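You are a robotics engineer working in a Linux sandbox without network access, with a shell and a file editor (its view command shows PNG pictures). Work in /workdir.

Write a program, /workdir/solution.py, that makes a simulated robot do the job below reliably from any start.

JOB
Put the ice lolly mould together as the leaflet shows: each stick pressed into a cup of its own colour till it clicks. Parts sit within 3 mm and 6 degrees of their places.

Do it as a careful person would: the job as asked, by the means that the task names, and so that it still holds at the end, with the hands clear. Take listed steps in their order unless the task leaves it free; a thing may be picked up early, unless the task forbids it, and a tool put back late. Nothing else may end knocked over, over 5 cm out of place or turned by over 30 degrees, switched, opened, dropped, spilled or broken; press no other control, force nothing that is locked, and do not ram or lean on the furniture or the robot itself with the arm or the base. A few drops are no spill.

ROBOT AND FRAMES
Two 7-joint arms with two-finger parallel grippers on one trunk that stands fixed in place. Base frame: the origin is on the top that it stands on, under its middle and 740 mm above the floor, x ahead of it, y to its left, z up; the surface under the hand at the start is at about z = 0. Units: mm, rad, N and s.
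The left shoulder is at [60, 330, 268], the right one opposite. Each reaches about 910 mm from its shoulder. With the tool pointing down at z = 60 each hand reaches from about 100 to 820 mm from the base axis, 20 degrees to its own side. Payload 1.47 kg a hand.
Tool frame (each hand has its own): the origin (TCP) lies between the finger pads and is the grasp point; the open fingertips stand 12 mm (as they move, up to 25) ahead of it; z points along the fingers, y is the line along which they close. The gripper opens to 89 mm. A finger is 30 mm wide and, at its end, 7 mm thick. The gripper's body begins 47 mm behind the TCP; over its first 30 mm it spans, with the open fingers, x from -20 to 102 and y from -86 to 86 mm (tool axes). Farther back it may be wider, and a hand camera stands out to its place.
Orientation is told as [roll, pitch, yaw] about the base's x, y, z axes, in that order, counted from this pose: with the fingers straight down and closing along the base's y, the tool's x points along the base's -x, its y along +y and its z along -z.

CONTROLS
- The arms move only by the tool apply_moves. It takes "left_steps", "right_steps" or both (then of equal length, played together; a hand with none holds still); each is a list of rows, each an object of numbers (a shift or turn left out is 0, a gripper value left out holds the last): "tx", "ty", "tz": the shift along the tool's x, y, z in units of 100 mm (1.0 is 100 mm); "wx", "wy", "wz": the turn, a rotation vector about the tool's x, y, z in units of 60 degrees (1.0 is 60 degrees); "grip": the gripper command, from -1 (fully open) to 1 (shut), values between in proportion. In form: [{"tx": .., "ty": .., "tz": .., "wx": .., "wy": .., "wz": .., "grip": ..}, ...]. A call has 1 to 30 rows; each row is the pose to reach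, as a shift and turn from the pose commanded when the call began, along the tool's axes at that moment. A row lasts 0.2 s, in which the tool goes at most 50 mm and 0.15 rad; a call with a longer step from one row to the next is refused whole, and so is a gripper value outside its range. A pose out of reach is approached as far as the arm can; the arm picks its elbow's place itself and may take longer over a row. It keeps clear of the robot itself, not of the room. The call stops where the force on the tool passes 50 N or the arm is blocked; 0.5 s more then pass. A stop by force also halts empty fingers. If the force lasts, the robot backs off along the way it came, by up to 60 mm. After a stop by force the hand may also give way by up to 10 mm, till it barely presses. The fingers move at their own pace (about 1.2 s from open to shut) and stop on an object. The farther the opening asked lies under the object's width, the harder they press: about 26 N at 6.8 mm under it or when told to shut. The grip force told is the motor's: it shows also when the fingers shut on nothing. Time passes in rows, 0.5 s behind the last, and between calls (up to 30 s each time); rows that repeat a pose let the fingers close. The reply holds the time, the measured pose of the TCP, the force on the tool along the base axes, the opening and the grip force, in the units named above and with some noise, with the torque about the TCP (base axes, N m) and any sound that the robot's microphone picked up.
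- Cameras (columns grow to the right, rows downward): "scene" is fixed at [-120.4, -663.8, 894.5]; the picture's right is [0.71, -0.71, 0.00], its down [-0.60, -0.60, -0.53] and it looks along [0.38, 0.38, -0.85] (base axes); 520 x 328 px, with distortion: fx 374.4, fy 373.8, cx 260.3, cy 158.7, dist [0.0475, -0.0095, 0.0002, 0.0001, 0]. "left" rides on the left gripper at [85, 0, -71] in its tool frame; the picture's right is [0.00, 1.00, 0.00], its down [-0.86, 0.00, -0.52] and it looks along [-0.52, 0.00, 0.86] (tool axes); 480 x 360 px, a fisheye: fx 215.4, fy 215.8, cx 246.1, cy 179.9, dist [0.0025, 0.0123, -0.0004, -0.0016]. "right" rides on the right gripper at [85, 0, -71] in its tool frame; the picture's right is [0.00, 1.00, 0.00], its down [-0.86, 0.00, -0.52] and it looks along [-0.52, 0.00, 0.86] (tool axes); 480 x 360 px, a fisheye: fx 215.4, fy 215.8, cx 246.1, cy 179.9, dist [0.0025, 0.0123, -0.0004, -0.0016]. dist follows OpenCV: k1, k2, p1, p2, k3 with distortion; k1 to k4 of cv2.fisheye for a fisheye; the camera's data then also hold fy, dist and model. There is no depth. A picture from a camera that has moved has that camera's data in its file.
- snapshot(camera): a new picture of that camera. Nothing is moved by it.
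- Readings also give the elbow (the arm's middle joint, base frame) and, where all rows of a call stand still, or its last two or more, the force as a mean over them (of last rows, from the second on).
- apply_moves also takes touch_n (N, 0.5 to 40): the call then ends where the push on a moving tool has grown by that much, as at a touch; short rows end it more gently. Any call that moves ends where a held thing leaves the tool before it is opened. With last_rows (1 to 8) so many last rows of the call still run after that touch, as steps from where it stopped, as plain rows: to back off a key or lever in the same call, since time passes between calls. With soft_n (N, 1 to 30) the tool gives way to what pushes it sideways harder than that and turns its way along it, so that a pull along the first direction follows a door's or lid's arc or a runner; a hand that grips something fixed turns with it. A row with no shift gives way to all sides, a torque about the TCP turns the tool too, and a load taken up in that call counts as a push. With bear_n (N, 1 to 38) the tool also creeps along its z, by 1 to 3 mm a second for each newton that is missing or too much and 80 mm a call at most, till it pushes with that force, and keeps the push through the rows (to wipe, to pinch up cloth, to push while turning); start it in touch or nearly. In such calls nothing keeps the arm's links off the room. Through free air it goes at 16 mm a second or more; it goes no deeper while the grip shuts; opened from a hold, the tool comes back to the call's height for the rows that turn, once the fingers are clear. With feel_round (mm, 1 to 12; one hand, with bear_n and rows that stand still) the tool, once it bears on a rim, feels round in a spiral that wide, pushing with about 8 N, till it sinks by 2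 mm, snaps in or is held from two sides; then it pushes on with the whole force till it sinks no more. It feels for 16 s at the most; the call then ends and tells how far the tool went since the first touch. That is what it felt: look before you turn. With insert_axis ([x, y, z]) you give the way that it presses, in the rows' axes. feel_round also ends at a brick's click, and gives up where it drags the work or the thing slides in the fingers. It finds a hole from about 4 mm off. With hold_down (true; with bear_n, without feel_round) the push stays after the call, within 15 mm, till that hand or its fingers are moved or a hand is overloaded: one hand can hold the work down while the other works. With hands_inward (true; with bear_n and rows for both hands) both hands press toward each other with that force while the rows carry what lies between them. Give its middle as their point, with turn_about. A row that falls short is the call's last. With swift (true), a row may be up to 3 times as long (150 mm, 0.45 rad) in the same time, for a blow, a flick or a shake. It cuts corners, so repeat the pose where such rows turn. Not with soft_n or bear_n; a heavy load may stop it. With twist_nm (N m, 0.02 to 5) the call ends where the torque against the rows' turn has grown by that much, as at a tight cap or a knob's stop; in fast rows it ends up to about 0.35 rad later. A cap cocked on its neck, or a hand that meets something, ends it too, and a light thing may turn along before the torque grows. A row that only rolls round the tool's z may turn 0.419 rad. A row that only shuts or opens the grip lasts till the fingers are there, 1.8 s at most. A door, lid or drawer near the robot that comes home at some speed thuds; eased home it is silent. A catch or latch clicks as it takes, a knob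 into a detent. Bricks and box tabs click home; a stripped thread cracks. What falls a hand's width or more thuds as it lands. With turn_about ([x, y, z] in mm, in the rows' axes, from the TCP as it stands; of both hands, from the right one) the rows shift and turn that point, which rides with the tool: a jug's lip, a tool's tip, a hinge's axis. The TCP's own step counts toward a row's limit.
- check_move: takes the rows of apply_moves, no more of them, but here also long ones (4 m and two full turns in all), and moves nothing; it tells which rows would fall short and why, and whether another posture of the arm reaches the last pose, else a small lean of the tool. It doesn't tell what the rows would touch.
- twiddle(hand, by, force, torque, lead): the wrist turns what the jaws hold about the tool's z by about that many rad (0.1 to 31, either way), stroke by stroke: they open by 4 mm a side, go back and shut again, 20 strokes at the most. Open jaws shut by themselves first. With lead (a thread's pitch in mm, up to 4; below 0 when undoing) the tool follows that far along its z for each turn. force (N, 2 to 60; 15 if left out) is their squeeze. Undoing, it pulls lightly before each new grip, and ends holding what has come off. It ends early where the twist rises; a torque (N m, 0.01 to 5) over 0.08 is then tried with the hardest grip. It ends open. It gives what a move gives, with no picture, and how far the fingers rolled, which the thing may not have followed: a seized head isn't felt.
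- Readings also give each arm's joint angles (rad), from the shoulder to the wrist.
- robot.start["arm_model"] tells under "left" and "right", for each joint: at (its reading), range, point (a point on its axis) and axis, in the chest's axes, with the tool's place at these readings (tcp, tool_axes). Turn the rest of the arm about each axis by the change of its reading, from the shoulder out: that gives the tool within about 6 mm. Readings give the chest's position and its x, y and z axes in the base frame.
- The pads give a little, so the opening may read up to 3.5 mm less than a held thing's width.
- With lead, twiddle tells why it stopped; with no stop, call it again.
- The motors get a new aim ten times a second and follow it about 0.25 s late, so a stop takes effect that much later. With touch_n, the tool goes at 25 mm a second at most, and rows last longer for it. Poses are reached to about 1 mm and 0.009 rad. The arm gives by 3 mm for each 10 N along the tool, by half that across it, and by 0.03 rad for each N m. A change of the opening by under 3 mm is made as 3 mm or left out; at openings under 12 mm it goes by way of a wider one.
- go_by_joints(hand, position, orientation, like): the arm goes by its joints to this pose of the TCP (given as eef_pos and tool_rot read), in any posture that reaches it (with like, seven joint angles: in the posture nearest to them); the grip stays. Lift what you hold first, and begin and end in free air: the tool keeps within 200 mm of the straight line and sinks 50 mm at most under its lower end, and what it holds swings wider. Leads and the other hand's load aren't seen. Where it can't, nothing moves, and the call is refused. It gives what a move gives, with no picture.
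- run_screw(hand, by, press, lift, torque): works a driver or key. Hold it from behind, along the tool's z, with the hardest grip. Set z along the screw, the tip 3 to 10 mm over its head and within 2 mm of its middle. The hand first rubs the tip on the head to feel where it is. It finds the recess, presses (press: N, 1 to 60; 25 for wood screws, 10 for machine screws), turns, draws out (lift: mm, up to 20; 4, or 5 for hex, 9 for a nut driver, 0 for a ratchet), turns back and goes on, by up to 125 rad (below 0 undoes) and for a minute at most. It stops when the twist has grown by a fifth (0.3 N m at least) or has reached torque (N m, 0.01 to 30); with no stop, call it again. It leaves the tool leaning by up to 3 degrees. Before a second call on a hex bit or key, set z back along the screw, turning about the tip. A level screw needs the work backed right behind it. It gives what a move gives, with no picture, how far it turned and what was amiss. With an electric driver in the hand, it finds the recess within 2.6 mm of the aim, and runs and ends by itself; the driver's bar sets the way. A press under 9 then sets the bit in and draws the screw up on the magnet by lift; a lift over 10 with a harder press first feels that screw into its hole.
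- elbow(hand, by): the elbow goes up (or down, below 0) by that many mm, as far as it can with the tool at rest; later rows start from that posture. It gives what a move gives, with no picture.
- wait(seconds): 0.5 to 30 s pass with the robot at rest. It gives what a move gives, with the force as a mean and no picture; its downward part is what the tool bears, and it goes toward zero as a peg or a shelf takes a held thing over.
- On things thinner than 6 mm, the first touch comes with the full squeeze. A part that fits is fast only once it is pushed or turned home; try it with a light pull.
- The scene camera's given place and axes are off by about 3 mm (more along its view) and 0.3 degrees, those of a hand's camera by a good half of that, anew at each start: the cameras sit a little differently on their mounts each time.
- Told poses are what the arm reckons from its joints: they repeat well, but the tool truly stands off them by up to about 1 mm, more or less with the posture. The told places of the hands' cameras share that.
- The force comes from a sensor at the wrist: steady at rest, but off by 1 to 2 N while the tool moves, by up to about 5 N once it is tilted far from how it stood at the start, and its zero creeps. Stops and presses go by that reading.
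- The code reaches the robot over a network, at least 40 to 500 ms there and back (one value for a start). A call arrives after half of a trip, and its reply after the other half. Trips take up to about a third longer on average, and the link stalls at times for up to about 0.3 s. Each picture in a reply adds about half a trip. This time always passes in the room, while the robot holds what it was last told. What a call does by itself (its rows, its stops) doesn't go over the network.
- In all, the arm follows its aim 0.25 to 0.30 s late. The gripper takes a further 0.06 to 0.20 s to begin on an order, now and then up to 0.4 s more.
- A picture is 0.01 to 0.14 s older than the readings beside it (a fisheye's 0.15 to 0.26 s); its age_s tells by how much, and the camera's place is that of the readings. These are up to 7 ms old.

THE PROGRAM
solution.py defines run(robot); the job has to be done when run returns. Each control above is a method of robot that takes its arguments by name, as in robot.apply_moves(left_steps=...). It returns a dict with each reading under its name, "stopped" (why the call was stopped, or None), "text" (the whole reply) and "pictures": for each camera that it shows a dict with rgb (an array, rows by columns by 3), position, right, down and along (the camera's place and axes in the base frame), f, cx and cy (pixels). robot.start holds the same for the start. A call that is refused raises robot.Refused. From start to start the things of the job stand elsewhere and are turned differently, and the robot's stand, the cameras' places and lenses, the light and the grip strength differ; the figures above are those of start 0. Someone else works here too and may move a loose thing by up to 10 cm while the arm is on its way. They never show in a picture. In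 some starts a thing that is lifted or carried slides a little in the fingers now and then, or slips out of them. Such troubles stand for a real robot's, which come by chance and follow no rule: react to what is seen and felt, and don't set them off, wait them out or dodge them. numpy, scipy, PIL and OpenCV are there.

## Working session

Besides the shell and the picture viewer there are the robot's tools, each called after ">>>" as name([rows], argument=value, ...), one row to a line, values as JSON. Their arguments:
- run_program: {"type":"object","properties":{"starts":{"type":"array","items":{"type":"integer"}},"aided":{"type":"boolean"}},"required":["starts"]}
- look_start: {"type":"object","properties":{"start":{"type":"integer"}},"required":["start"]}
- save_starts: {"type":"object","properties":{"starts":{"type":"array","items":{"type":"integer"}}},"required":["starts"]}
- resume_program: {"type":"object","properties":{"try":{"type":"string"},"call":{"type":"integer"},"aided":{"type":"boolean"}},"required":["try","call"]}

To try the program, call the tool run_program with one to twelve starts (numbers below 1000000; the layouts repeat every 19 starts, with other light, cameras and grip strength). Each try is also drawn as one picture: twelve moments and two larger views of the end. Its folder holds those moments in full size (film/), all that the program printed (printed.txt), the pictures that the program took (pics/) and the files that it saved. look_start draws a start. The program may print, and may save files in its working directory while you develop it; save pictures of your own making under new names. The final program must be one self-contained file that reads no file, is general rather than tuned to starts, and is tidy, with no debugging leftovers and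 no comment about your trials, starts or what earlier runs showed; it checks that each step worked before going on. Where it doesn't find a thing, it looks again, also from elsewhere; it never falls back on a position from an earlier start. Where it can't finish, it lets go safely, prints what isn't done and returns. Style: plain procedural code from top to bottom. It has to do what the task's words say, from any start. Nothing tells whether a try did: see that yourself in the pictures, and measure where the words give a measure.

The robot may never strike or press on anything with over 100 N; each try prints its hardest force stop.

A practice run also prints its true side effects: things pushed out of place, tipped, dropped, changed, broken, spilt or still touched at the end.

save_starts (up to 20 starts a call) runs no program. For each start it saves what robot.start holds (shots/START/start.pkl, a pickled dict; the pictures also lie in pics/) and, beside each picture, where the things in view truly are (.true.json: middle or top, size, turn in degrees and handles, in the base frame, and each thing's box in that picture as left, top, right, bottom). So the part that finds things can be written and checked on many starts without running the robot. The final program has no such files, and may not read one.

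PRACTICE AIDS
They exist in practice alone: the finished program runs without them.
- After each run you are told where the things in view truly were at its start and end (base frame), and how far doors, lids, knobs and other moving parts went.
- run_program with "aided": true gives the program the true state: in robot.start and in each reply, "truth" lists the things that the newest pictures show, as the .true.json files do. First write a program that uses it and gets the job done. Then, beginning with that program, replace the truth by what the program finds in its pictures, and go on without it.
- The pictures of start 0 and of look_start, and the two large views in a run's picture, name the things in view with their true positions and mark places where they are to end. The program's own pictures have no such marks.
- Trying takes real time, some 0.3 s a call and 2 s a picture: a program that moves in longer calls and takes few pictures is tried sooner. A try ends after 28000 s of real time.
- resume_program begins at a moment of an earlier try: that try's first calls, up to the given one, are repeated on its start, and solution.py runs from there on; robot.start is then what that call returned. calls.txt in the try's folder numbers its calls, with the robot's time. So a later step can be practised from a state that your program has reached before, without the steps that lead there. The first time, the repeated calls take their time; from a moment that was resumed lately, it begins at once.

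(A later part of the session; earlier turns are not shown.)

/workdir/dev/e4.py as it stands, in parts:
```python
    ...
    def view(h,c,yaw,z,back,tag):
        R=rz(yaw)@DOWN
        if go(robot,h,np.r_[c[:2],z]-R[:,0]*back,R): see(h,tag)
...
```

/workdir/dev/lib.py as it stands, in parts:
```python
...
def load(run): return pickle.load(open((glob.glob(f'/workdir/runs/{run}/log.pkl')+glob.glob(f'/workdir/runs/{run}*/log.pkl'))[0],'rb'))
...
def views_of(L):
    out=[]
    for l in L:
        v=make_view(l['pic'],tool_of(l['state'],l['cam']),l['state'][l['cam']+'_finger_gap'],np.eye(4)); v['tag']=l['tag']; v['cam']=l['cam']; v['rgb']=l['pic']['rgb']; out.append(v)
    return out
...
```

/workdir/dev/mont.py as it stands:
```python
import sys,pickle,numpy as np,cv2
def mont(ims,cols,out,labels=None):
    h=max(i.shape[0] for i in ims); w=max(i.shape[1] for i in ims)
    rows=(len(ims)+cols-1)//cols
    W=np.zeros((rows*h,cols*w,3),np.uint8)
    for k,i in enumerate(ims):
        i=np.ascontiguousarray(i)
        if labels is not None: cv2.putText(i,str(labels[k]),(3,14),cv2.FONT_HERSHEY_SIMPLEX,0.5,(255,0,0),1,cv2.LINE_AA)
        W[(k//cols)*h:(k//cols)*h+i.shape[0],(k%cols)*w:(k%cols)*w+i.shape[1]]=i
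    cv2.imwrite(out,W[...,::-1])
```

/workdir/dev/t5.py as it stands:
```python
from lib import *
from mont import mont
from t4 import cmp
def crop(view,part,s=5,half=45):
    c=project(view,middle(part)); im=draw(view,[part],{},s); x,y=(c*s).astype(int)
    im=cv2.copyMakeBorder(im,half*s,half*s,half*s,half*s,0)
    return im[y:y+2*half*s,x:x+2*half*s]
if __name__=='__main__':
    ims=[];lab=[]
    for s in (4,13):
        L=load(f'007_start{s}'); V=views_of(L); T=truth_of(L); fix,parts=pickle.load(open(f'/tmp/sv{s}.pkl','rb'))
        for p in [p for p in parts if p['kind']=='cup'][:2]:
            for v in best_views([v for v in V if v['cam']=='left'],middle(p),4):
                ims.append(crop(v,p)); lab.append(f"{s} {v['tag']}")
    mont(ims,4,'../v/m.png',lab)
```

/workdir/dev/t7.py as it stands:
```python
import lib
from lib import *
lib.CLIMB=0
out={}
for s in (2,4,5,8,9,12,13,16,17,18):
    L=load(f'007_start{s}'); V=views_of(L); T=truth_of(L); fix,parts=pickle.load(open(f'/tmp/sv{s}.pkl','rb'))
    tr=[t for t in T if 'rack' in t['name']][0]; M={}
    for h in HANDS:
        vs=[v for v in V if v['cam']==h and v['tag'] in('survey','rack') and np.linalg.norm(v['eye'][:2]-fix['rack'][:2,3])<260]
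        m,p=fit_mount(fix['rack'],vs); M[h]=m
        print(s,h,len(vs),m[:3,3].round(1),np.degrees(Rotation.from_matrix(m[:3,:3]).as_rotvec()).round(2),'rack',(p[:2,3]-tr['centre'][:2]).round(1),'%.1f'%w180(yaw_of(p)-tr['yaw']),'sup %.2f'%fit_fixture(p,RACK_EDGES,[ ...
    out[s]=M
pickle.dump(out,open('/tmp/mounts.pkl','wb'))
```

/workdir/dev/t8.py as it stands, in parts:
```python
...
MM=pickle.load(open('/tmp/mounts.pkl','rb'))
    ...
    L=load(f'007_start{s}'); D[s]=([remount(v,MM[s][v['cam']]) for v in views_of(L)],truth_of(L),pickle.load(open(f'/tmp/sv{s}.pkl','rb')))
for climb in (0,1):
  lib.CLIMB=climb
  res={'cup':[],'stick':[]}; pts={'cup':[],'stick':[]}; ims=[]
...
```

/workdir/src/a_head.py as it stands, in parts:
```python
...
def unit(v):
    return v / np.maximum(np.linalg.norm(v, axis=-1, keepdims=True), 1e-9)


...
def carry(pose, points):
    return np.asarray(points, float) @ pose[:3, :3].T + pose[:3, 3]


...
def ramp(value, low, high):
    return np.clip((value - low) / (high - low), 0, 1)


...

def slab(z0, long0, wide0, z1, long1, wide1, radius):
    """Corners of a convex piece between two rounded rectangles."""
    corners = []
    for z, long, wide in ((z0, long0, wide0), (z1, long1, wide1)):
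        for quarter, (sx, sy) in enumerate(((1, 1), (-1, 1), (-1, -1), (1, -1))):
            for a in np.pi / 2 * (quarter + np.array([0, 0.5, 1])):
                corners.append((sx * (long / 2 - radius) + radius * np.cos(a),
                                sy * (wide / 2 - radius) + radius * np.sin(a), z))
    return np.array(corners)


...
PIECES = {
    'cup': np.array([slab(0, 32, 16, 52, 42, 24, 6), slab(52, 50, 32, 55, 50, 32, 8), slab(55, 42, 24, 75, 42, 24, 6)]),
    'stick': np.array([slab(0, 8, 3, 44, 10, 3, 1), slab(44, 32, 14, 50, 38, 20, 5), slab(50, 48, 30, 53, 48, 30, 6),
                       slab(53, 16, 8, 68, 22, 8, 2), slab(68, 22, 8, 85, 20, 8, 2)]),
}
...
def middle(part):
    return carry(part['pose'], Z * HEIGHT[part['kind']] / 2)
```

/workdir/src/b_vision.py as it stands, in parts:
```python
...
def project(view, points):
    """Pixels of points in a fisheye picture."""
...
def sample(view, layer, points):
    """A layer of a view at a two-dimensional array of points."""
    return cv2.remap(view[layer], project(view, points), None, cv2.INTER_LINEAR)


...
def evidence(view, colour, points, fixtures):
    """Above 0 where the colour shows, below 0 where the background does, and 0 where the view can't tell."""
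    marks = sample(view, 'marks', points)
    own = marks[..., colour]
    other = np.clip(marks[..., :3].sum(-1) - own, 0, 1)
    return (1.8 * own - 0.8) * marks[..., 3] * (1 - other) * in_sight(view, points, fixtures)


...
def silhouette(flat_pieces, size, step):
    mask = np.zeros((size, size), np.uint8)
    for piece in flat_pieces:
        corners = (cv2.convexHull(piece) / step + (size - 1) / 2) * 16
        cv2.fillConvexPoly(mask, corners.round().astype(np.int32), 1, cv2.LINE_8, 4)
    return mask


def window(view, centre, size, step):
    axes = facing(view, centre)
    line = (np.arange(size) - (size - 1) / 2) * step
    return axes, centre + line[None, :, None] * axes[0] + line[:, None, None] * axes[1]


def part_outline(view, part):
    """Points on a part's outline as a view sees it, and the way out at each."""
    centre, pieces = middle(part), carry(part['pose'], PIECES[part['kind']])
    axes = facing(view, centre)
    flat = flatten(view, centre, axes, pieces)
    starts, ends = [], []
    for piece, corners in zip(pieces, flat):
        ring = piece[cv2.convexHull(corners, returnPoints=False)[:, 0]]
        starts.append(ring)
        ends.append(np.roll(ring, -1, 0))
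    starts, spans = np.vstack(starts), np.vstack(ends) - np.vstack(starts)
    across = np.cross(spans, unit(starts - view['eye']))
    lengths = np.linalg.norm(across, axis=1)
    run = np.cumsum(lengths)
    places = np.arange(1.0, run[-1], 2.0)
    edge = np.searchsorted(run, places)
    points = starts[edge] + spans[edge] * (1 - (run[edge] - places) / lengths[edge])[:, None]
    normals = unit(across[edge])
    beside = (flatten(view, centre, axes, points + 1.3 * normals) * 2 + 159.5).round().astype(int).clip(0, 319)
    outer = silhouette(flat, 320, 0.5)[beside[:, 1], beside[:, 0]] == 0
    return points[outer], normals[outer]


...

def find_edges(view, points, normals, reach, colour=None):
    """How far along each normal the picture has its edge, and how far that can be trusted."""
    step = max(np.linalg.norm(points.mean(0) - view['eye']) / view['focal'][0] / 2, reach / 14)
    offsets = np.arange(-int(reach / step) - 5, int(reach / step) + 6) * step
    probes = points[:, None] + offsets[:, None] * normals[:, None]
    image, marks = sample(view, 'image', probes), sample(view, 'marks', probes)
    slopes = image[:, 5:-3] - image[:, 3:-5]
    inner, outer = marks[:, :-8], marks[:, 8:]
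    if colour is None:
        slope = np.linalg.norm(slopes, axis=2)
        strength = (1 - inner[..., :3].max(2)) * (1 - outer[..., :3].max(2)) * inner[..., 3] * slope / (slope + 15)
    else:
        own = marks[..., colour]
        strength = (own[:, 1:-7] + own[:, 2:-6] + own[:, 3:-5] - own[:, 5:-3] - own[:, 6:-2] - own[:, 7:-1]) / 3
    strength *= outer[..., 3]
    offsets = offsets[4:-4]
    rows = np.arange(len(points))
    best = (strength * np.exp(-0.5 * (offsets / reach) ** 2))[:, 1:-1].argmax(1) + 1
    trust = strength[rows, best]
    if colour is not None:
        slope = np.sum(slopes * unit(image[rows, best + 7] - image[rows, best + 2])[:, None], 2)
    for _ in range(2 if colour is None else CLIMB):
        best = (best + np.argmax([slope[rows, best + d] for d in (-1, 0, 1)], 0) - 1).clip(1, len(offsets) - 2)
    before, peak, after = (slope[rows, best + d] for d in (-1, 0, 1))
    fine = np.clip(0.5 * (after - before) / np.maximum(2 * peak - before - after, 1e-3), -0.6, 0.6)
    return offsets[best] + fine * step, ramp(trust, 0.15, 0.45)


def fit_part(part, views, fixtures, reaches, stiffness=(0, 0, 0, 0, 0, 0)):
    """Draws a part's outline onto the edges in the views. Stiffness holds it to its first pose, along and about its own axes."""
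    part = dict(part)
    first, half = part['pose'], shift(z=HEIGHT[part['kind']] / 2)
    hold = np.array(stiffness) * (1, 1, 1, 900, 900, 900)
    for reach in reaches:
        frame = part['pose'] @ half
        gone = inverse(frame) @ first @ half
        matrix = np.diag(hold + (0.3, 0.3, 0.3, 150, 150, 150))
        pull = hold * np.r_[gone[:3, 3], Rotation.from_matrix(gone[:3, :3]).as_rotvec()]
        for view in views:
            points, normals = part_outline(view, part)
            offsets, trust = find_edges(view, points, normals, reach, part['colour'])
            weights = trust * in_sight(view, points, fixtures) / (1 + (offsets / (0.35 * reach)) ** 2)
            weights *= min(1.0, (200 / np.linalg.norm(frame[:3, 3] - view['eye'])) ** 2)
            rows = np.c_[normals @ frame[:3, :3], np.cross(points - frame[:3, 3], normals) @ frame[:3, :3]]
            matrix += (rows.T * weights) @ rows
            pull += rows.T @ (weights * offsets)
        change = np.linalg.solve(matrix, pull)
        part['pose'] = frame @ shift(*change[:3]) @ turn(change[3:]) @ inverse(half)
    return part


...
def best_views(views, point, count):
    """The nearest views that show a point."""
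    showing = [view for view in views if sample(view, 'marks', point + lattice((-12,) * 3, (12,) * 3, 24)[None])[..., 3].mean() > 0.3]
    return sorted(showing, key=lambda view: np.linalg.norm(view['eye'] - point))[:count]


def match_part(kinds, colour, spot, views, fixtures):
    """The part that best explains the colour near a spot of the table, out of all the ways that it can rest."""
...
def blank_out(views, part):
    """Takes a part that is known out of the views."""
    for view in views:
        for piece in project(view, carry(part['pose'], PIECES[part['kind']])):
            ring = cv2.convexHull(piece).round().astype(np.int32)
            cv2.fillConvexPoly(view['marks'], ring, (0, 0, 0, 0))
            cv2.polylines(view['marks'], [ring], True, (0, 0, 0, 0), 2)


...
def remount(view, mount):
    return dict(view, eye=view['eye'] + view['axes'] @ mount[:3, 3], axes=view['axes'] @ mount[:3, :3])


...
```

View /workdir/v/m.png

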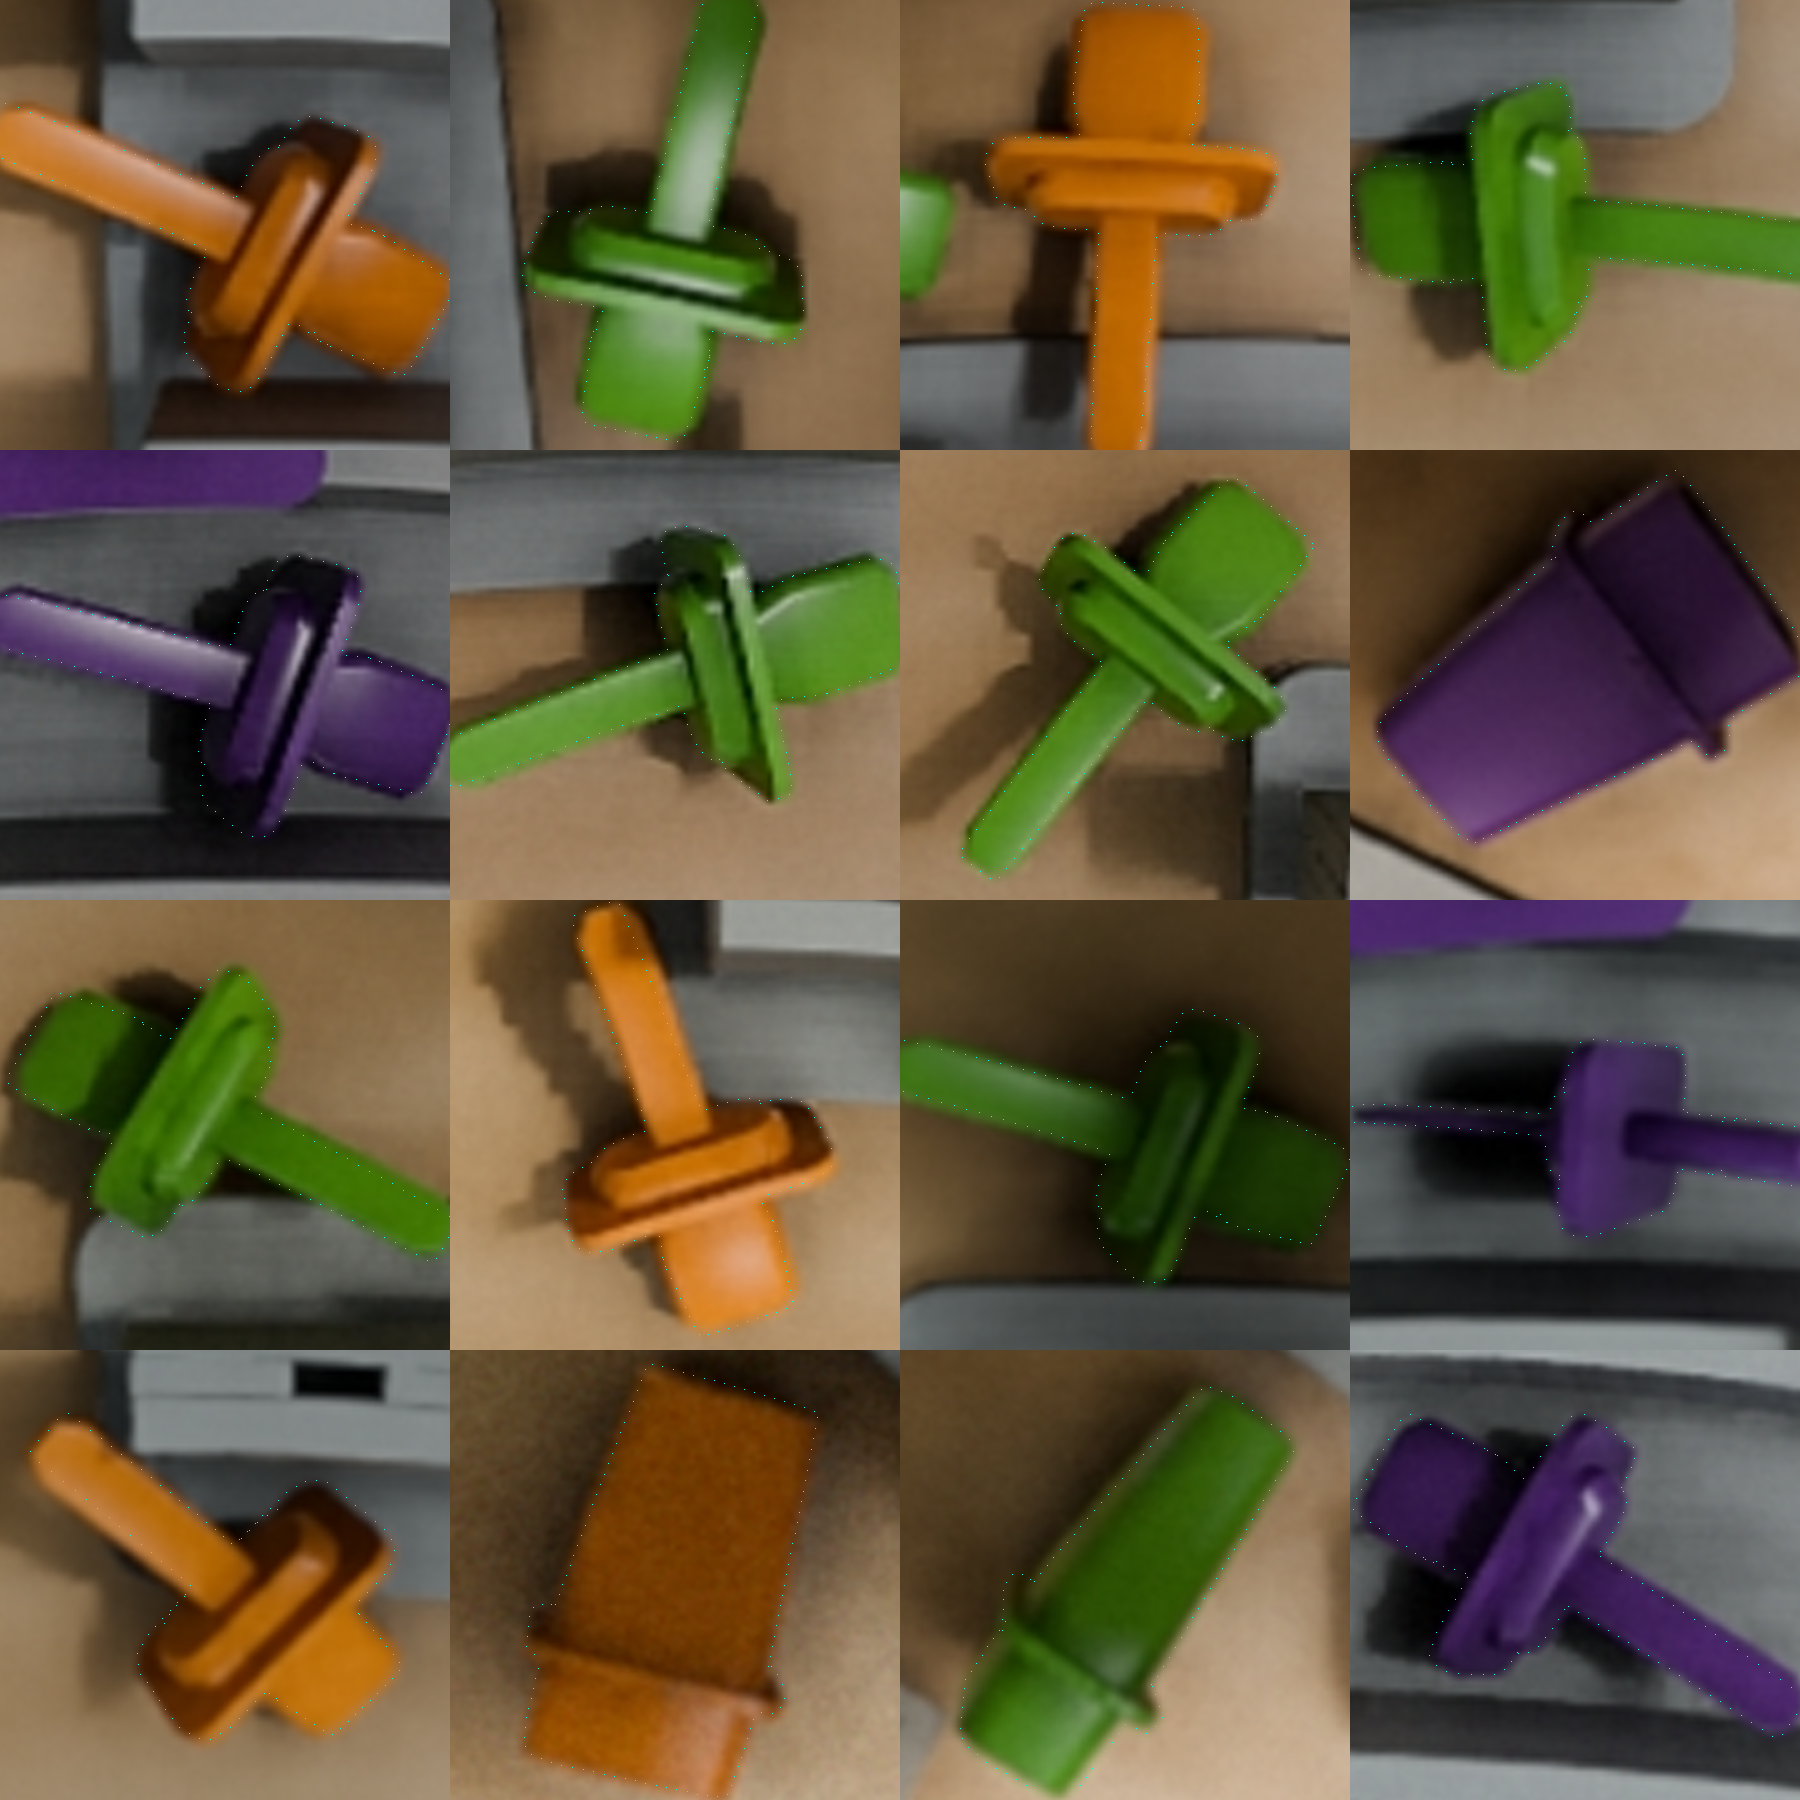

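```bash
cd /workdir/dev; python - <<'E'
s=open('../src/b_vision.py').read()
a=s.index('def find_edges'); b=s.index('def fit_part')
new='''def find_edges(view, points, normals, reach, colour=None):
    """How far along each normal the picture has an edge, of a colour or of any kind, and how far that can be trusted."""
    step = max(np.linalg.norm(points.mean(0) - view['eye']) / view['focal'][0] / 2, reach / 14)
    offsets = np.arange(-int(reach / step) - 5, int(reach / step) + 6) * step
    probes = points[:, None] + offsets[:, None] * normals[:, None]
    marks = sample(view, 'marks', probes)
    inner, outer = marks[:, :-8], marks[:, 8:]
    if colour is None:
        image = sample(view, 'image', probes)
        slope = np.linalg.norm(image[:, 5:-3] - image[:, 3:-5], axis=2)
        plain = (1 - inner[..., :3].max(2)) * (1 - outer[..., :3].max(2)) * inner[..., 3]
        strength = slope / (slope + 15)
    else:
        own = marks[..., colour]
        plain = 1
        strength = (own[:, 1:-7] + own[:, 2:-6] + own[:, 3:-5] - own[:, 5:-3] - own[:, 6:-2] - own[:, 7:-1]) / 3
    offsets, rows = offsets[4:-4], np.arange(len(points))
    trust = strength * plain * outer[..., 3]
    best = (trust * np.exp(-0.5 * (offsets / reach) ** 2))[:, 1:-1].argmax(1) + 1
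    best = (best + np.argmax([strength[rows, best + d] for d in (-1, 0, 1)], 0) - 1).clip(1, len(offsets) - 2)
    before, peak, after = (strength[rows, best + d] for d in (-1, 0, 1))
    fine = np.clip(0.5 * (after - before) / np.maximum(2 * peak - before - after, 1e-4), -0.6, 0.6)
    return offsets[best] + fine * step, ramp(trust[rows, best], 0.15, 0.45)


'''
open('../src/b_vision.py','w').write(s[:a]+new+s[b:])
s=open('../src/a_head.py').read()
s=s.replace('''def slab(z0, long0, wide0, z1, long1, wide1, radius):
    """Corners of a convex piece between two rounded rectangles."""
    corners = []
    for z, long, wide in ((z0, long0, wide0), (z1, long1, wide1)):''','''def piece(radius, *levels):
    """Corners of a convex piece through rounded rectangles, each given as height, length and width."""
    corners = []
    for z, long, wide in levels:''').replace("    return np.array(corners)\n","    return np.resize(corners, (36, 3))\n")
a=s.index("    'cup': np.array([slab"); b=s.index("}\nHEIGHT")
s=s[:a]+'''    'cup': np.array([piece(6, (0, 32, 16), (52, 42, 24)), piece(7, (52, 50, 32), (55, 50, 32)),
                     piece(6, (55, 42, 24), (75, 42, 24))]),
    'stick': np.array([piece(1, (0, 7, 2.5), (5, 11, 3), (44, 11, 3)), piece(5, (44, 32, 14), (50, 38, 20)),
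                       piece(6, (50, 48, 30), (53, 48, 30)), piece(2.5, (53, 17, 8), (66, 24.5, 8), (85, 22, 6.5))]),
'''+s[b:]
open('../src/a_head.py','w').write(s)
s=open('../src/b_vision.py').read()
s=s.replace("for piece in flat_pieces:\n        corners = (cv2.convexHull(piece)","for flat in flat_pieces:\n        corners = (cv2.convexHull(flat)").replace("for piece, corners in zip(pieces, flat):\n        ring = piece[cv2.convexHull(corners,","for corners, pixels in zip(pieces, flat):\n        ring = corners[cv2.convexHull(pixels,").replace("for piece in project(view, carry(part['pose'], PIECES[part['kind']])):\n            ring = cv2.convexHull(piece)","for pixels in project(view, carry(part['pose'], PIECES[part['kind']])):\n            ring = cv2.convexHull(pixels)")
open('../src/b_vision.py','w').write(s)
s=open('t4.py').read()
s=s.replace("V=views_of(L);","MM=pickle.load(open('/tmp/mounts.pkl','rb')); V=[remount(v,MM[s][v['cam']]) for v in views_of(L)];")
open('t4.py','w').write(s)
E
python t7.py | awk '{print}' | head -8; python t4.py; sed -i 's/for climb in (0,1)/for climb in (0,)/' t8.py; python t8.py
```

```text
2 left 5 [0.6 1.1 1.7] [-0.1   0.08 -0.02] rack [ 0.9 -0.4] -0.2 sup 0.91
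2 right 3 [0.8 1.1 3.2] [-0.05 -0.03 -0.  ] rack [-0.4  0.3] -0.4 sup 0.87
4 left 5 [ 0.2  1.  -5. ] [-0.03  0.06 -0.01] rack [ 1.2 -0. ] -0.0 sup 0.80
4 right 3 [ 2.  -0.9  2.1] [0.06 0.02 0.  ] rack [0.1 1.1] 0.1 sup 0.67
5 left 5 [ 1.9 -0.6 -1.5] [0.04 0.05 0.06] rack [-0.8 -0.6] -0.1 sup 0.90
5 right 3 [ 1.4 -0.1 -0.1] [-0.04  0.06  0.04] rack [-0.8 -0.1] -0.3 sup 0.91
8 left 5 [ 0.3  1.5 -0.8] [-0.09 -0.   -0.11] rack [0.4 0.9] 0.4 sup 0.91
8 right 3 [1.2 0.4 4.7] [-0.11 -0.02  0.04] rack [0.5 0.3] 0.5 sup 0.86
start 2 11 t 9.9 min sup 0.54 score 762
   MISSED orange lolly cup [401.0, 80.0, 14.0] 82
start 4 12 t 6.2 min sup 0.48 score 397
   BAD orange lolly stick   [317.0, -534.0, 55.0] tilt   0 d [ 0.8 -2.2 -5.9] dtilt 5 dyaw -1 score 397 sup 0.52
start 5 12 t 6.4 min sup 0.55 score 678
start 8 12 t 6.3 min sup 0.49 score 678
start 9 12 t 6.1 min sup 0.51 score 246
start 12 12 t 5.9 min sup 0.56 score 427
start 13 10 t 11.4 min sup 0.62 score 464
   MISSED orange lolly cup [408.0, 32.0, 14.0] 82
   MISSED green lolly stick [299.0, -347.0, 17.0] 104
start 16 12 t 6.3 min sup 0.50 score 337
start 17 12 t 5.7 min sup 0.49 score 430
start 18 11 t 9.6 min sup 0.53 score 777
   BAD green lolly cup      [242.0, 117.0, 46.0] tilt   0 d [ 0.6 -2.7 -5.6] dtilt 2 dyaw -0 score 1118 sup 0.79
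   BAD orange lolly cup     [377.0, -27.0, 38.0] tilt   0 d [ 2.4 -3.9 -4.6] dtilt 2 dyaw -7 score 1656 sup 0.55
   MISSED orange lolly stick [282.0, -334.0, 23.0] 115
0 cup [ 0.19 -0.55 -1.59  0.73] [0.83 1.1  1.53 0.08] [-2.5, -1.4, -1.0]
   z -1 0.5 x: 0.31( 467) y: 0.54(1256) z:-0.35( 150) c: 0.26( 487)
   z 0.5 15 x: 0.24( 482) y: 0.21( 562) z:            c: 0.16( 177)
   z 15 30 x: 0.32( 489) y: 0.03( 553) z:            c: 0.19( 178)
   z 30 45 x: 0.49( 323) y: 0.25( 378) z:            c: 0.21( 148)
   z 45 51.9 x: 0.82(  26) y: 0.39(  17) z:            c:           
   z 51.9 52.5 x: 0.12( 840) y: 0.11(1287) z:-0.23(  85) c: 0.18( 272)
   z 52.5 54.5 x:-0.34(  67) y:-0.18(  78) z:            c: 0.13(  26)
   z 54.5 55.1 x:-0.07( 942) y:-0.19(1117) z:-0.05(  82) c: 0.00( 183)
   z 55.1 65 x: 0.14(  63) y: 0.29(  75) z:            c:-0.09(  17)
   z 65 74.5 x:-0.07( 233) y:-0.12( 270) z:            c:-0.47(  84)
   z 74.5 76 x:-0.18( 697) y:-0.30(1446) z:-0.45( 807) c:-0.38( 926)
0 stick [-0.2   0.11 -0.89  0.74] [0.56 0.65 1.29 0.08] [-1.5, -0.9, -0.3]
   z -1 0.5 x:-0.44(  30) y:-0.37(  16) z:-0.06( 256) c: 0.01(  42)
   z 0.5 5 x: 0.22( 318) y:-0.35(  38) z:            c:-0.15(  37)
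   z 5 20 x: 0.20(1010) y:-0.11( 110) z:            c: 0.09(  55)
   z 20 43.9 x: 0.40(1297) y: 0.01(  85) z:            c: 0.46(  57)
   z 43.9 44.5 x: 0.21(  15) y:            z: 0.38( 598) c: 0.70(  84)
   z 44.5 49.9 x:-0.01(  93) y:-0.35(  15) z:            c: 0.09(  61)
   z 49.9 50.5 x: 0.22(1013) y: 0.47(1109) z: 0.03( 696) c: 0.11( 570)
   z 50.5 52.5 x:-0.13( 127) y: 0.08(  44) z:            c: 0.13(  17)
   z 52.5 53.1 x: 0.17( 975) y: 0.05(1431) z: 0.31( 730) c:-0.03( 414)
   z 53.1 60 x: 0.23(  34) y:-0.57(  10) z:            c:           
   z 60 66 x: 0.46( 176) y:-0.42(  32) z:            c:           
   z 66 72 x: 0.45( 295) y:-0.05(  69) z:            c: 0.27(  16)
   z 72 80 x: 0.79( 475) y: 0.27( 154) z:            c: 0.24(  48)
   z 80 84.5 x: 0.36( 291) y: 0.24(  92) z:            c:-0.12(  40)
   z 84.5 86 x:-0.90( 137) y:-0.33( 445) z: 0.03( 633) c:-0.59( 337)
```

```bash
cd /workdir/dev; cat > t9.py <<'E'
from lib import *
from mont import mont
ims=[];lab=[]
MM=pickle.load(open('/tmp/mounts.pkl','rb'))
for s,c,col in ((2,(401,80,14),0),(13,(408,32,14),0),(13,(299,-347,17),1),(18,(282,-334,23),0)):
    L=load(f'007_start{s}'); V=[remount(v,MM[s][v['cam']]) for v in views_of(L)]; fix,parts=pickle.load(open(f'/tmp/sv{s}.pkl','rb'))
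    c=np.array(c,float)
    vs=best_views([v for v in V if v['tag']=='survey'],c,4); vs+=best_views([v for v in V if v['tag'] in('cup','stick')],c,2)
    for v in vs:
        ax,P=window(v,c,280,0.5); ims.append(sample(v,'image',P).astype(np.uint8)); lab.append(f"{s} {v['tag']}")
    for v in vs:
        ax,P=window(v,c,280,0.5); e=evidence(v,col,P,fix); ims.append(np.dstack([(e*127+128).astype(np.uint8)]*3)); lab.append('')
    for vv in (vs[:4],vs[4:],vs[:2]+vs[4:]):
        p=match_part(PIECES,col,c,vv,fix); print(s,None if p is None else (p['kind'],middle(p).round(1),round(p['score']),round(p['support'],2),round(np.degrees(np.arccos(p['pose'][2,2])))))
mont(ims,6,'../v/m.png',lab)
E
python t9.py
```

```text
2 ('cup', array([402.4,  73.7,  15.8]), 916, np.float64(0.3), 92)
2 ('cup', array([400. ,  78.3,  18.1]), 2868, np.float64(0.62), 87)
2 ('cup', array([399.9,  78.3,  17. ]), 2177, np.float64(0.51), 87)
13 ('stick', array([422.7,  37.8,  14.8]), 347, np.float64(0.23), 71)
13 ('cup', array([406.4,  30.6,  17.2]), 2842, np.float64(0.6), 89)
13 ('cup', array([406.6,  30.8,  16.1]), 1510, np.float64(0.42), 89)
13 ('stick', array([ 299.4, -347.2,   21.8]), 1117, np.float64(0.43), 110)
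13 ('stick', array([ 299.5, -346.5,   19.6]), 994, np.float64(0.68), 106)
13 ('stick', array([ 299.4, -346.7,   20.6]), 1196, np.float64(0.57), 109)
18 ('stick', array([ 282.1, -333.7,   25.5]), 1364, np.float64(0.42), 115)
18 ('stick', array([ 283.4, -332.7,   24.1]), 1450, np.float64(0.61), 117)
18 ('stick', array([ 283. , -332.8,   24.7]), 1482, np.float64(0.55), 117)
```

View /workdir/v/m.png

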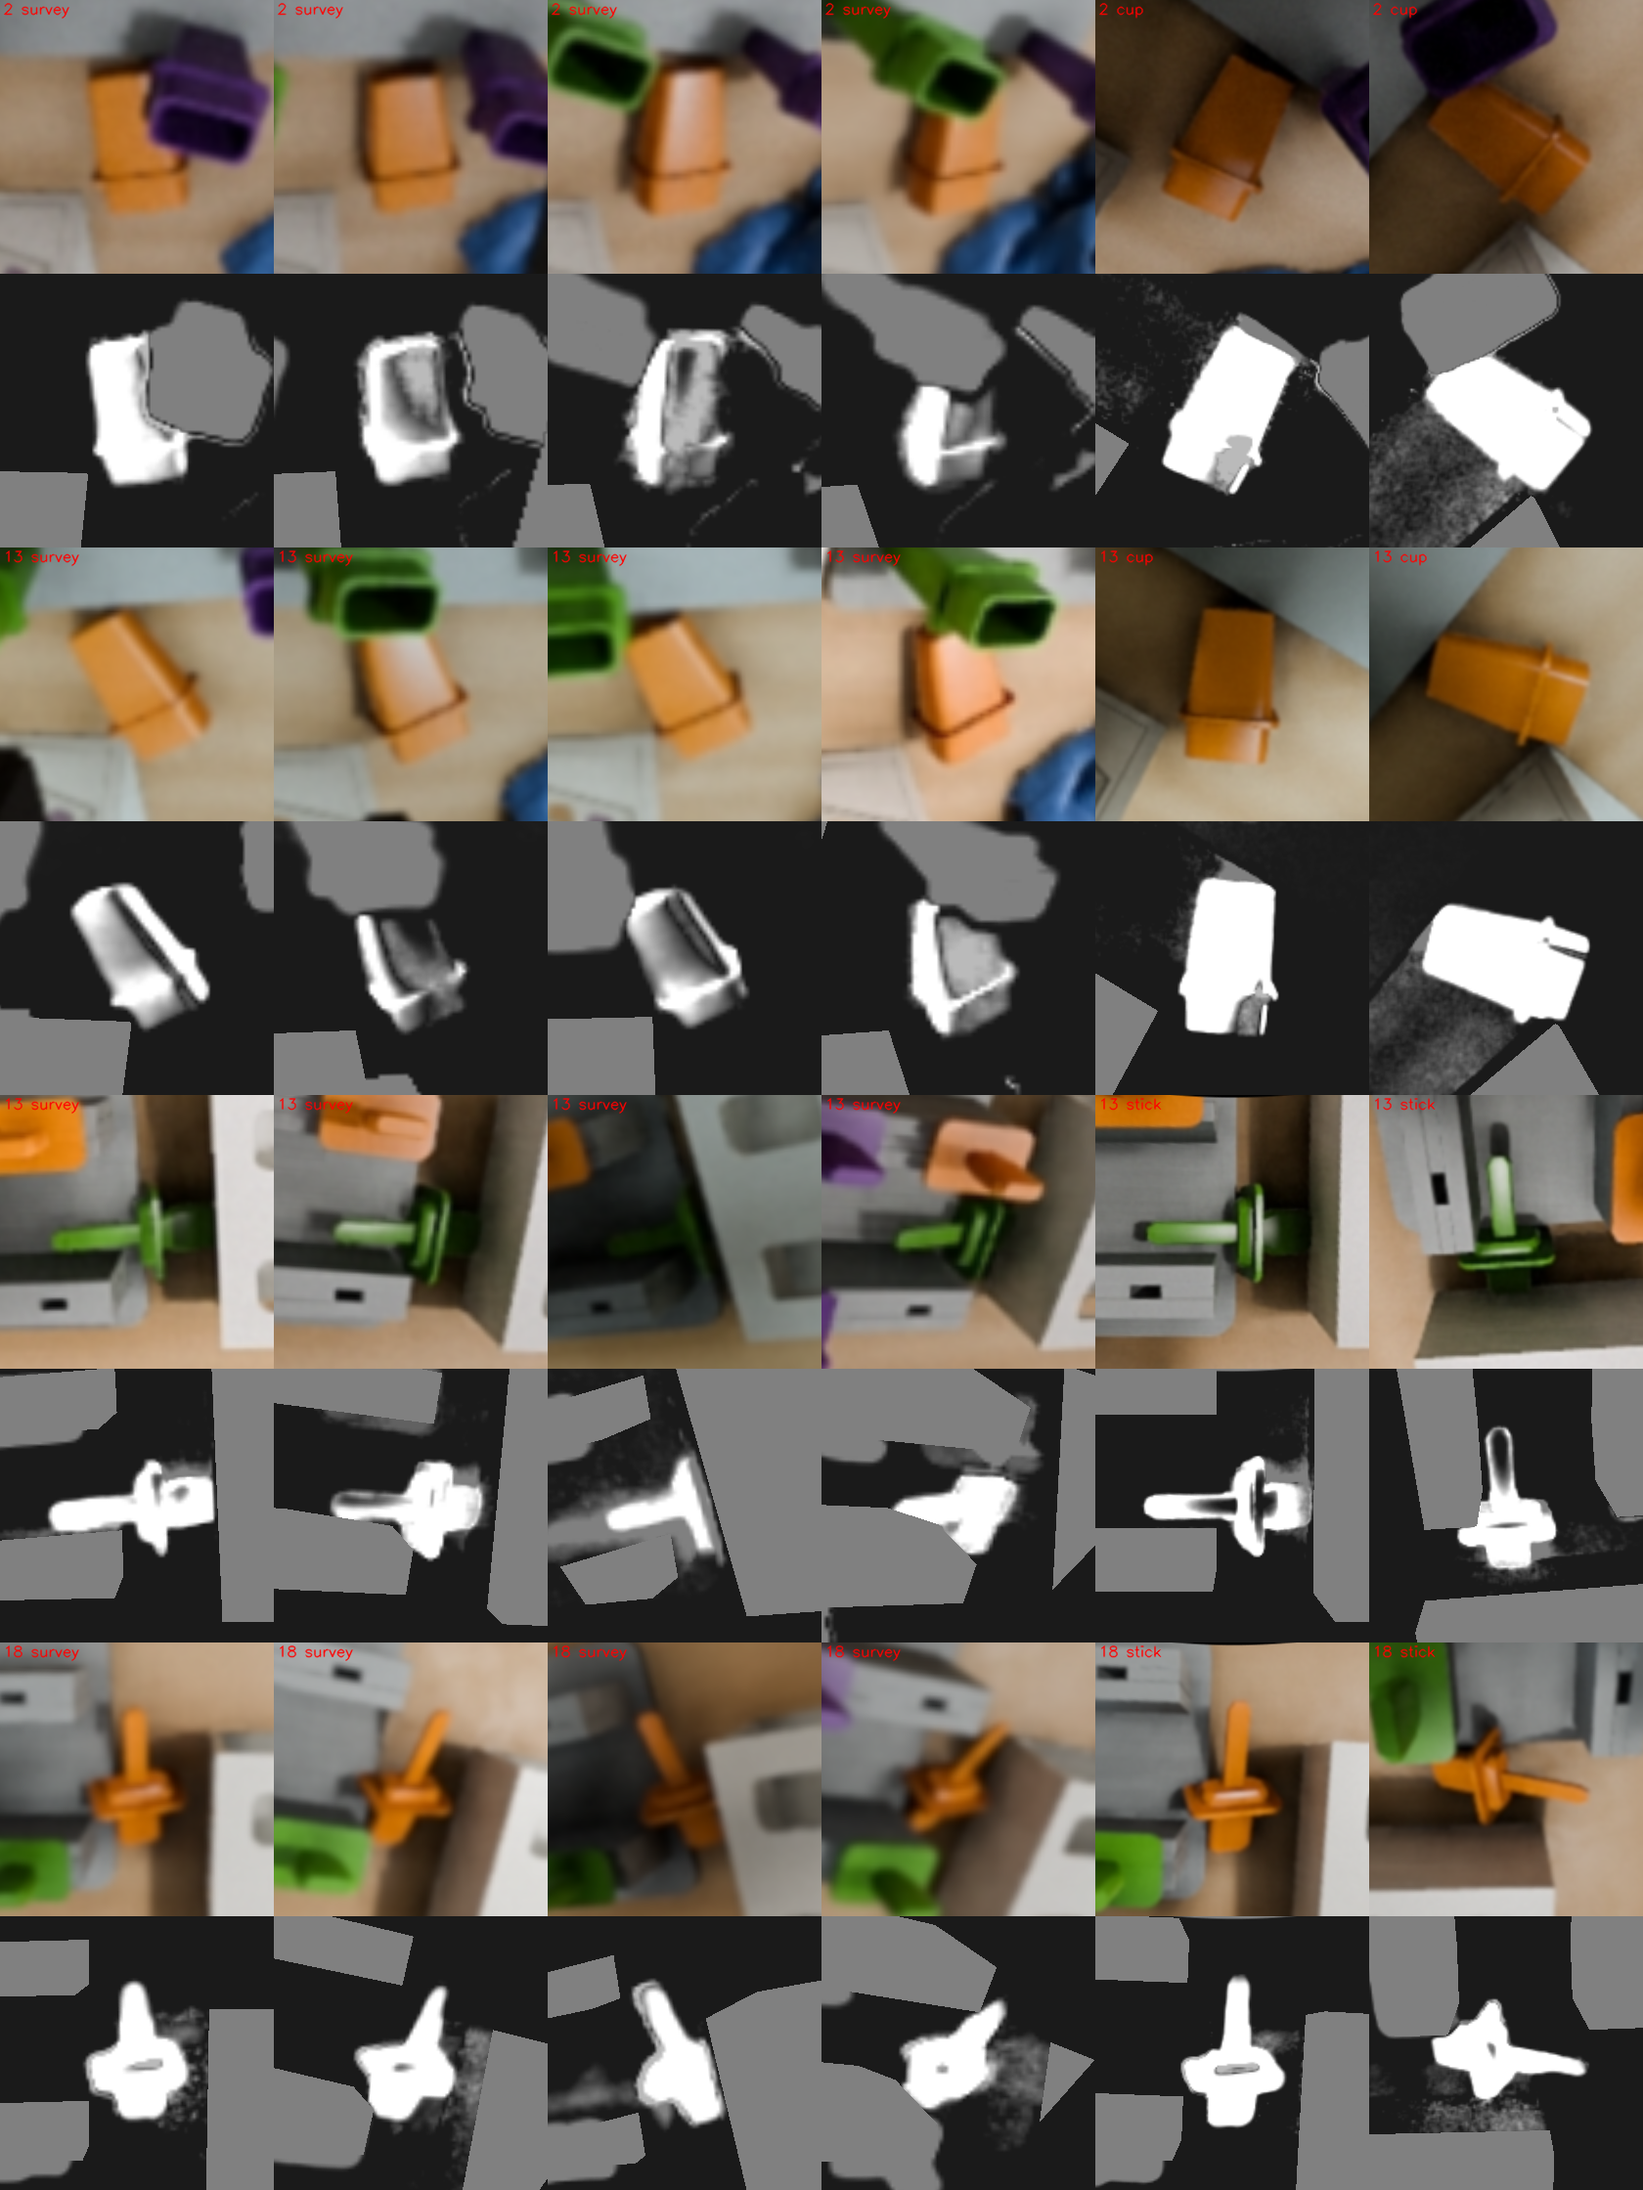

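```bash
cd /workdir/dev; python - <<'E'
s=open('../src/b_vision.py').read()
a=s.index('def find_edges'); b=s.index('def fit_part')
new='''def find_edges(view, points, normals, reach, colour=None):
    """How far along each normal the picture has an edge, of a colour or of any kind, and how far that can be trusted."""
    step = max(np.linalg.norm(points.mean(0) - view['eye']) / view['focal'][0] / 2, reach / 14)
    offsets = np.arange(-int(reach / step) - 5, int(reach / step) + 6) * step
    probes = points[:, None] + offsets[:, None] * normals[:, None]
    image, marks = sample(view, 'image', probes), sample(view, 'marks', probes)
    inner, outer = marks[:, :-8], marks[:, 8:]
    offsets, rows = offsets[4:-4], np.arange(len(points))
    if colour is None:
        slope = np.linalg.norm(image[:, 5:-3] - image[:, 3:-5], axis=2)
        trust = (1 - inner[..., :3].max(2)) * (1 - outer[..., :3].max(2)) * inner[..., 3] * slope / (slope + 15)
    else:
        own = marks[..., colour]
        trust = (own[:, 1:-7] + own[:, 2:-6] + own[:, 3:-5] - own[:, 5:-3] - own[:, 6:-2] - own[:, 7:-1]) / 3
    trust *= outer[..., 3]
    best = (trust * np.exp(-0.5 * (offsets / reach) ** 2))[:, 1:-1].argmax(1) + 1
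    trust = trust[rows, best]
    if colour is not None:
        hues = (image - image.mean(2, keepdims=True)) / (image.sum(2, keepdims=True) + SOFT)
        slope = np.sum((hues[:, 5:-3] - hues[:, 3:-5]) * unit(hues[rows, best + 7] - hues[rows, best + 1])[:, None], 2) * 100
    for _ in range(2):
        best = (best + np.argmax([slope[rows, best + d] for d in (-1, 0, 1)], 0) - 1).clip(1, len(offsets) - 2)
    before, peak, after = (slope[rows, best + d] for d in (-1, 0, 1))
    fine = np.clip(0.5 * (after - before) / np.maximum(2 * peak - before - after, 1e-3), -0.6, 0.6)
    return offsets[best] + fine * step, ramp(trust, 0.15, 0.45)


'''
open('../src/b_vision.py','w').write(s[:a]+new+s[b:])
E
sed -i 's/for climb in (0,)/for climb in (20,60,150,400)/; s/lib.CLIMB=climb/lib.SOFT=climb/' t8.py; python t8.py | grep -v '^   z'
```

```text
20 cup [ 0.28  0.31 -3.01  0.61] [1.14 1.18 2.48 0.08] [-3.9, -3.0, -2.2]
20 stick [-0.21  0.18 -1.55  0.74] [0.62 0.67 1.14 0.08] [-1.7, -1.7, -1.2]
60 cup [ 0.29  0.19 -2.71  0.64] [1.07 1.11 2.28 0.07] [-3.5, -2.6, -2.1]
60 stick [-0.2   0.2  -1.46  0.75] [0.61 0.65 1.12 0.08] [-1.6, -1.6, -1.1]
150 cup [ 0.29  0.   -2.23  0.67] [0.97 1.03 2.02 0.07] [-2.8, -2.2, -1.8]
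150 stick [-0.19  0.23 -1.32  0.77] [0.6  0.61 1.09 0.08] [-1.5, -1.5, -1.0]
400 cup [ 0.25 -0.23 -1.54  0.73] [0.85 0.95 1.65 0.07] [-1.9, -1.5, -1.3]
400 stick [-0.18  0.28 -1.15  0.79] [0.59 0.57 1.04 0.08] [-1.3, -1.3, -0.9]
```

```bash
cd /workdir/dev; sed -i 's/for climb in (20,60,150,400)/for climb in (1000,10000)/' t8.py; python t8.py | tail -52
```

```text
   z 30 45 x: 0.16( 325) y:-0.15( 374) z:            c:-0.08( 150)
   z 45 51.9 x: 0.25(  22) y:-0.20(  15) z:            c:           
   z 51.9 52.5 x:-0.43( 870) y:-0.34(1310) z:-0.74(  86) c:-0.23( 266)
   z 52.5 54.5 x:-0.43(  79) y:-0.27(  79) z:            c:-0.16(  20)
   z 54.5 55.1 x:-0.46( 877) y:-0.33(1124) z:-0.17(  91) c:-0.09( 179)
   z 55.1 65 x:-0.33(  60) y:-0.26(  75) z:            c:-0.97(  15)
   z 65 74.5 x:-0.25( 235) y:-0.15( 268) z:            c:-0.28(  80)
   z 74.5 76 x:-0.09( 693) y:-0.27(1452) z:-0.19( 770) c:-0.25( 907)
1000 stick [-0.17  0.3  -1.01  0.8 ] [0.59 0.55 1.01 0.08] [-1.1, -1.2, -0.7]
   z -1 0.5 x:-0.71(  33) y:-0.04(  13) z:-0.21( 255) c: 0.32(  42)
   z 0.5 5 x:-0.14( 312) y:-0.21(  41) z:            c: 0.15(  32)
   z 5 20 x:-0.14(1013) y:-0.27( 121) z:            c:-0.04(  49)
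   z 20 43.9 x:-0.10(1297) y:-0.24(  96) z:            c:-0.27(  47)
   z 43.9 44.5 x:-0.28(  15) y:            z:-0.19( 581) c:-0.12(  78)
   z 44.5 49.9 x:-0.65(  84) y:-0.23(  13) z:            c:-0.19(  80)
   z 49.9 50.5 x:-0.23(1007) y: 0.04(1078) z:-0.28( 698) c:-0.41( 553)
   z 50.5 52.5 x:-0.48( 129) y:-0.22(  46) z:            c:           
   z 52.5 53.1 x:-0.20( 966) y:-0.16(1490) z:-0.10( 727) c:-0.27( 447)
   z 53.1 60 x:-0.43(  31) y:-0.75(  10) z:            c:           
   z 60 66 x:-0.25( 174) y:-0.68(  29) z:            c:           
   z 66 72 x:-0.25( 300) y:-0.40(  66) z:            c:-0.59(  16)
   z 72 80 x: 0.13( 452) y:-0.08( 155) z:            c:-0.00(  54)
   z 80 84.5 x:-0.15( 277) y:-0.04(  98) z:            c:-0.30(  37)
   z 84.5 86 x:-1.28( 126) y:-0.49( 471) z:-0.51( 629) c:-1.00( 360)
10000 cup [ 0.21 -0.45 -0.88  0.76] [0.76 1.01 1.22 0.07] [-1.1, -0.9, -0.6]
   z -1 0.5 x: 0.19( 467) y: 0.26(1287) z:-0.34( 152) c:-0.23( 443)
   z 0.5 15 x: 0.26( 491) y: 0.16( 541) z:            c: 0.24( 182)
   z 15 30 x: 0.26( 491) y: 0.11( 524) z:            c: 0.14( 185)
   z 30 45 x: 0.32( 332) y: 0.02( 363) z:            c: 0.08( 148)
   z 45 51.9 x: 0.18(  22) y: 0.05(  18) z:            c:           
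   z 51.9 52.5 x:-0.22( 859) y:-0.18(1260) z:-0.49(  87) c:-0.22( 250)
   z 52.5 54.5 x:-0.37(  78) y:-0.21(  76) z:            c: 0.15(  21)
   z 54.5 55.1 x:-0.24( 905) y:-0.26(1158) z: 0.21(  90) c: 0.09( 173)
   z 55.1 65 x:-0.20(  65) y:-0.29(  74) z:            c:-0.36(  17)
   z 65 74.5 x:-0.10( 242) y:-0.12( 274) z:            c:-0.23(  83)
   z 74.5 76 x: 0.08( 686) y:-0.07(1364) z: 0.02( 775) c:-0.11( 997)
10000 stick [-0.15  0.31 -0.85  0.81] [0.59 0.53 0.98 0.08] [-1.0, -1.0, -0.6]
   z -1 0.5 x:-0.65(  31) y:-0.21(  14) z:-0.26( 255) c: 0.09(  42)
   z 0.5 5 x:-0.15( 318) y:-0.12(  42) z:            c:-0.01(  31)
   z 5 20 x:-0.17(1011) y:-0.19( 121) z:            c:-0.27(  50)
   z 20 43.9 x:-0.12(1297) y:-0.11(  95) z:            c:-0.31(  47)
   z 43.9 44.5 x:-0.30(  17) y:            z:-0.19( 581) c: 0.01(  77)
   z 44.5 49.9 x:-0.63(  88) y: 0.18(  14) z:            c:-0.13(  70)
   z 49.9 50.5 x:-0.21(1004) y: 0.01(1083) z:-0.20( 692) c:-0.35( 551)
   z 50.5 52.5 x:-0.43( 134) y:-0.09(  45) z:            c:-0.25(  10)
   z 52.5 53.1 x:-0.14( 959) y:-0.13(1495) z:-0.08( 726) c:-0.19( 444)
   z 53.1 60 x:-0.50(  32) y:-0.67(   9) z:            c:           
   z 60 66 x:-0.29( 170) y:-0.67(  31) z:            c:           
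   z 66 72 x:-0.28( 292) y:-0.25(  67) z:            c:-0.31(  18)
   z 72 80 x: 0.10( 457) y:-0.04( 153) z:            c: 0.12(  56)
   z 80 84.5 x:-0.12( 276) y:-0.01(  92) z:            c:-0.06(  39)
   z 84.5 86 x:-1.28( 130) y:-0.46( 475) z:-0.46( 629) c:-0.95( 352)
```

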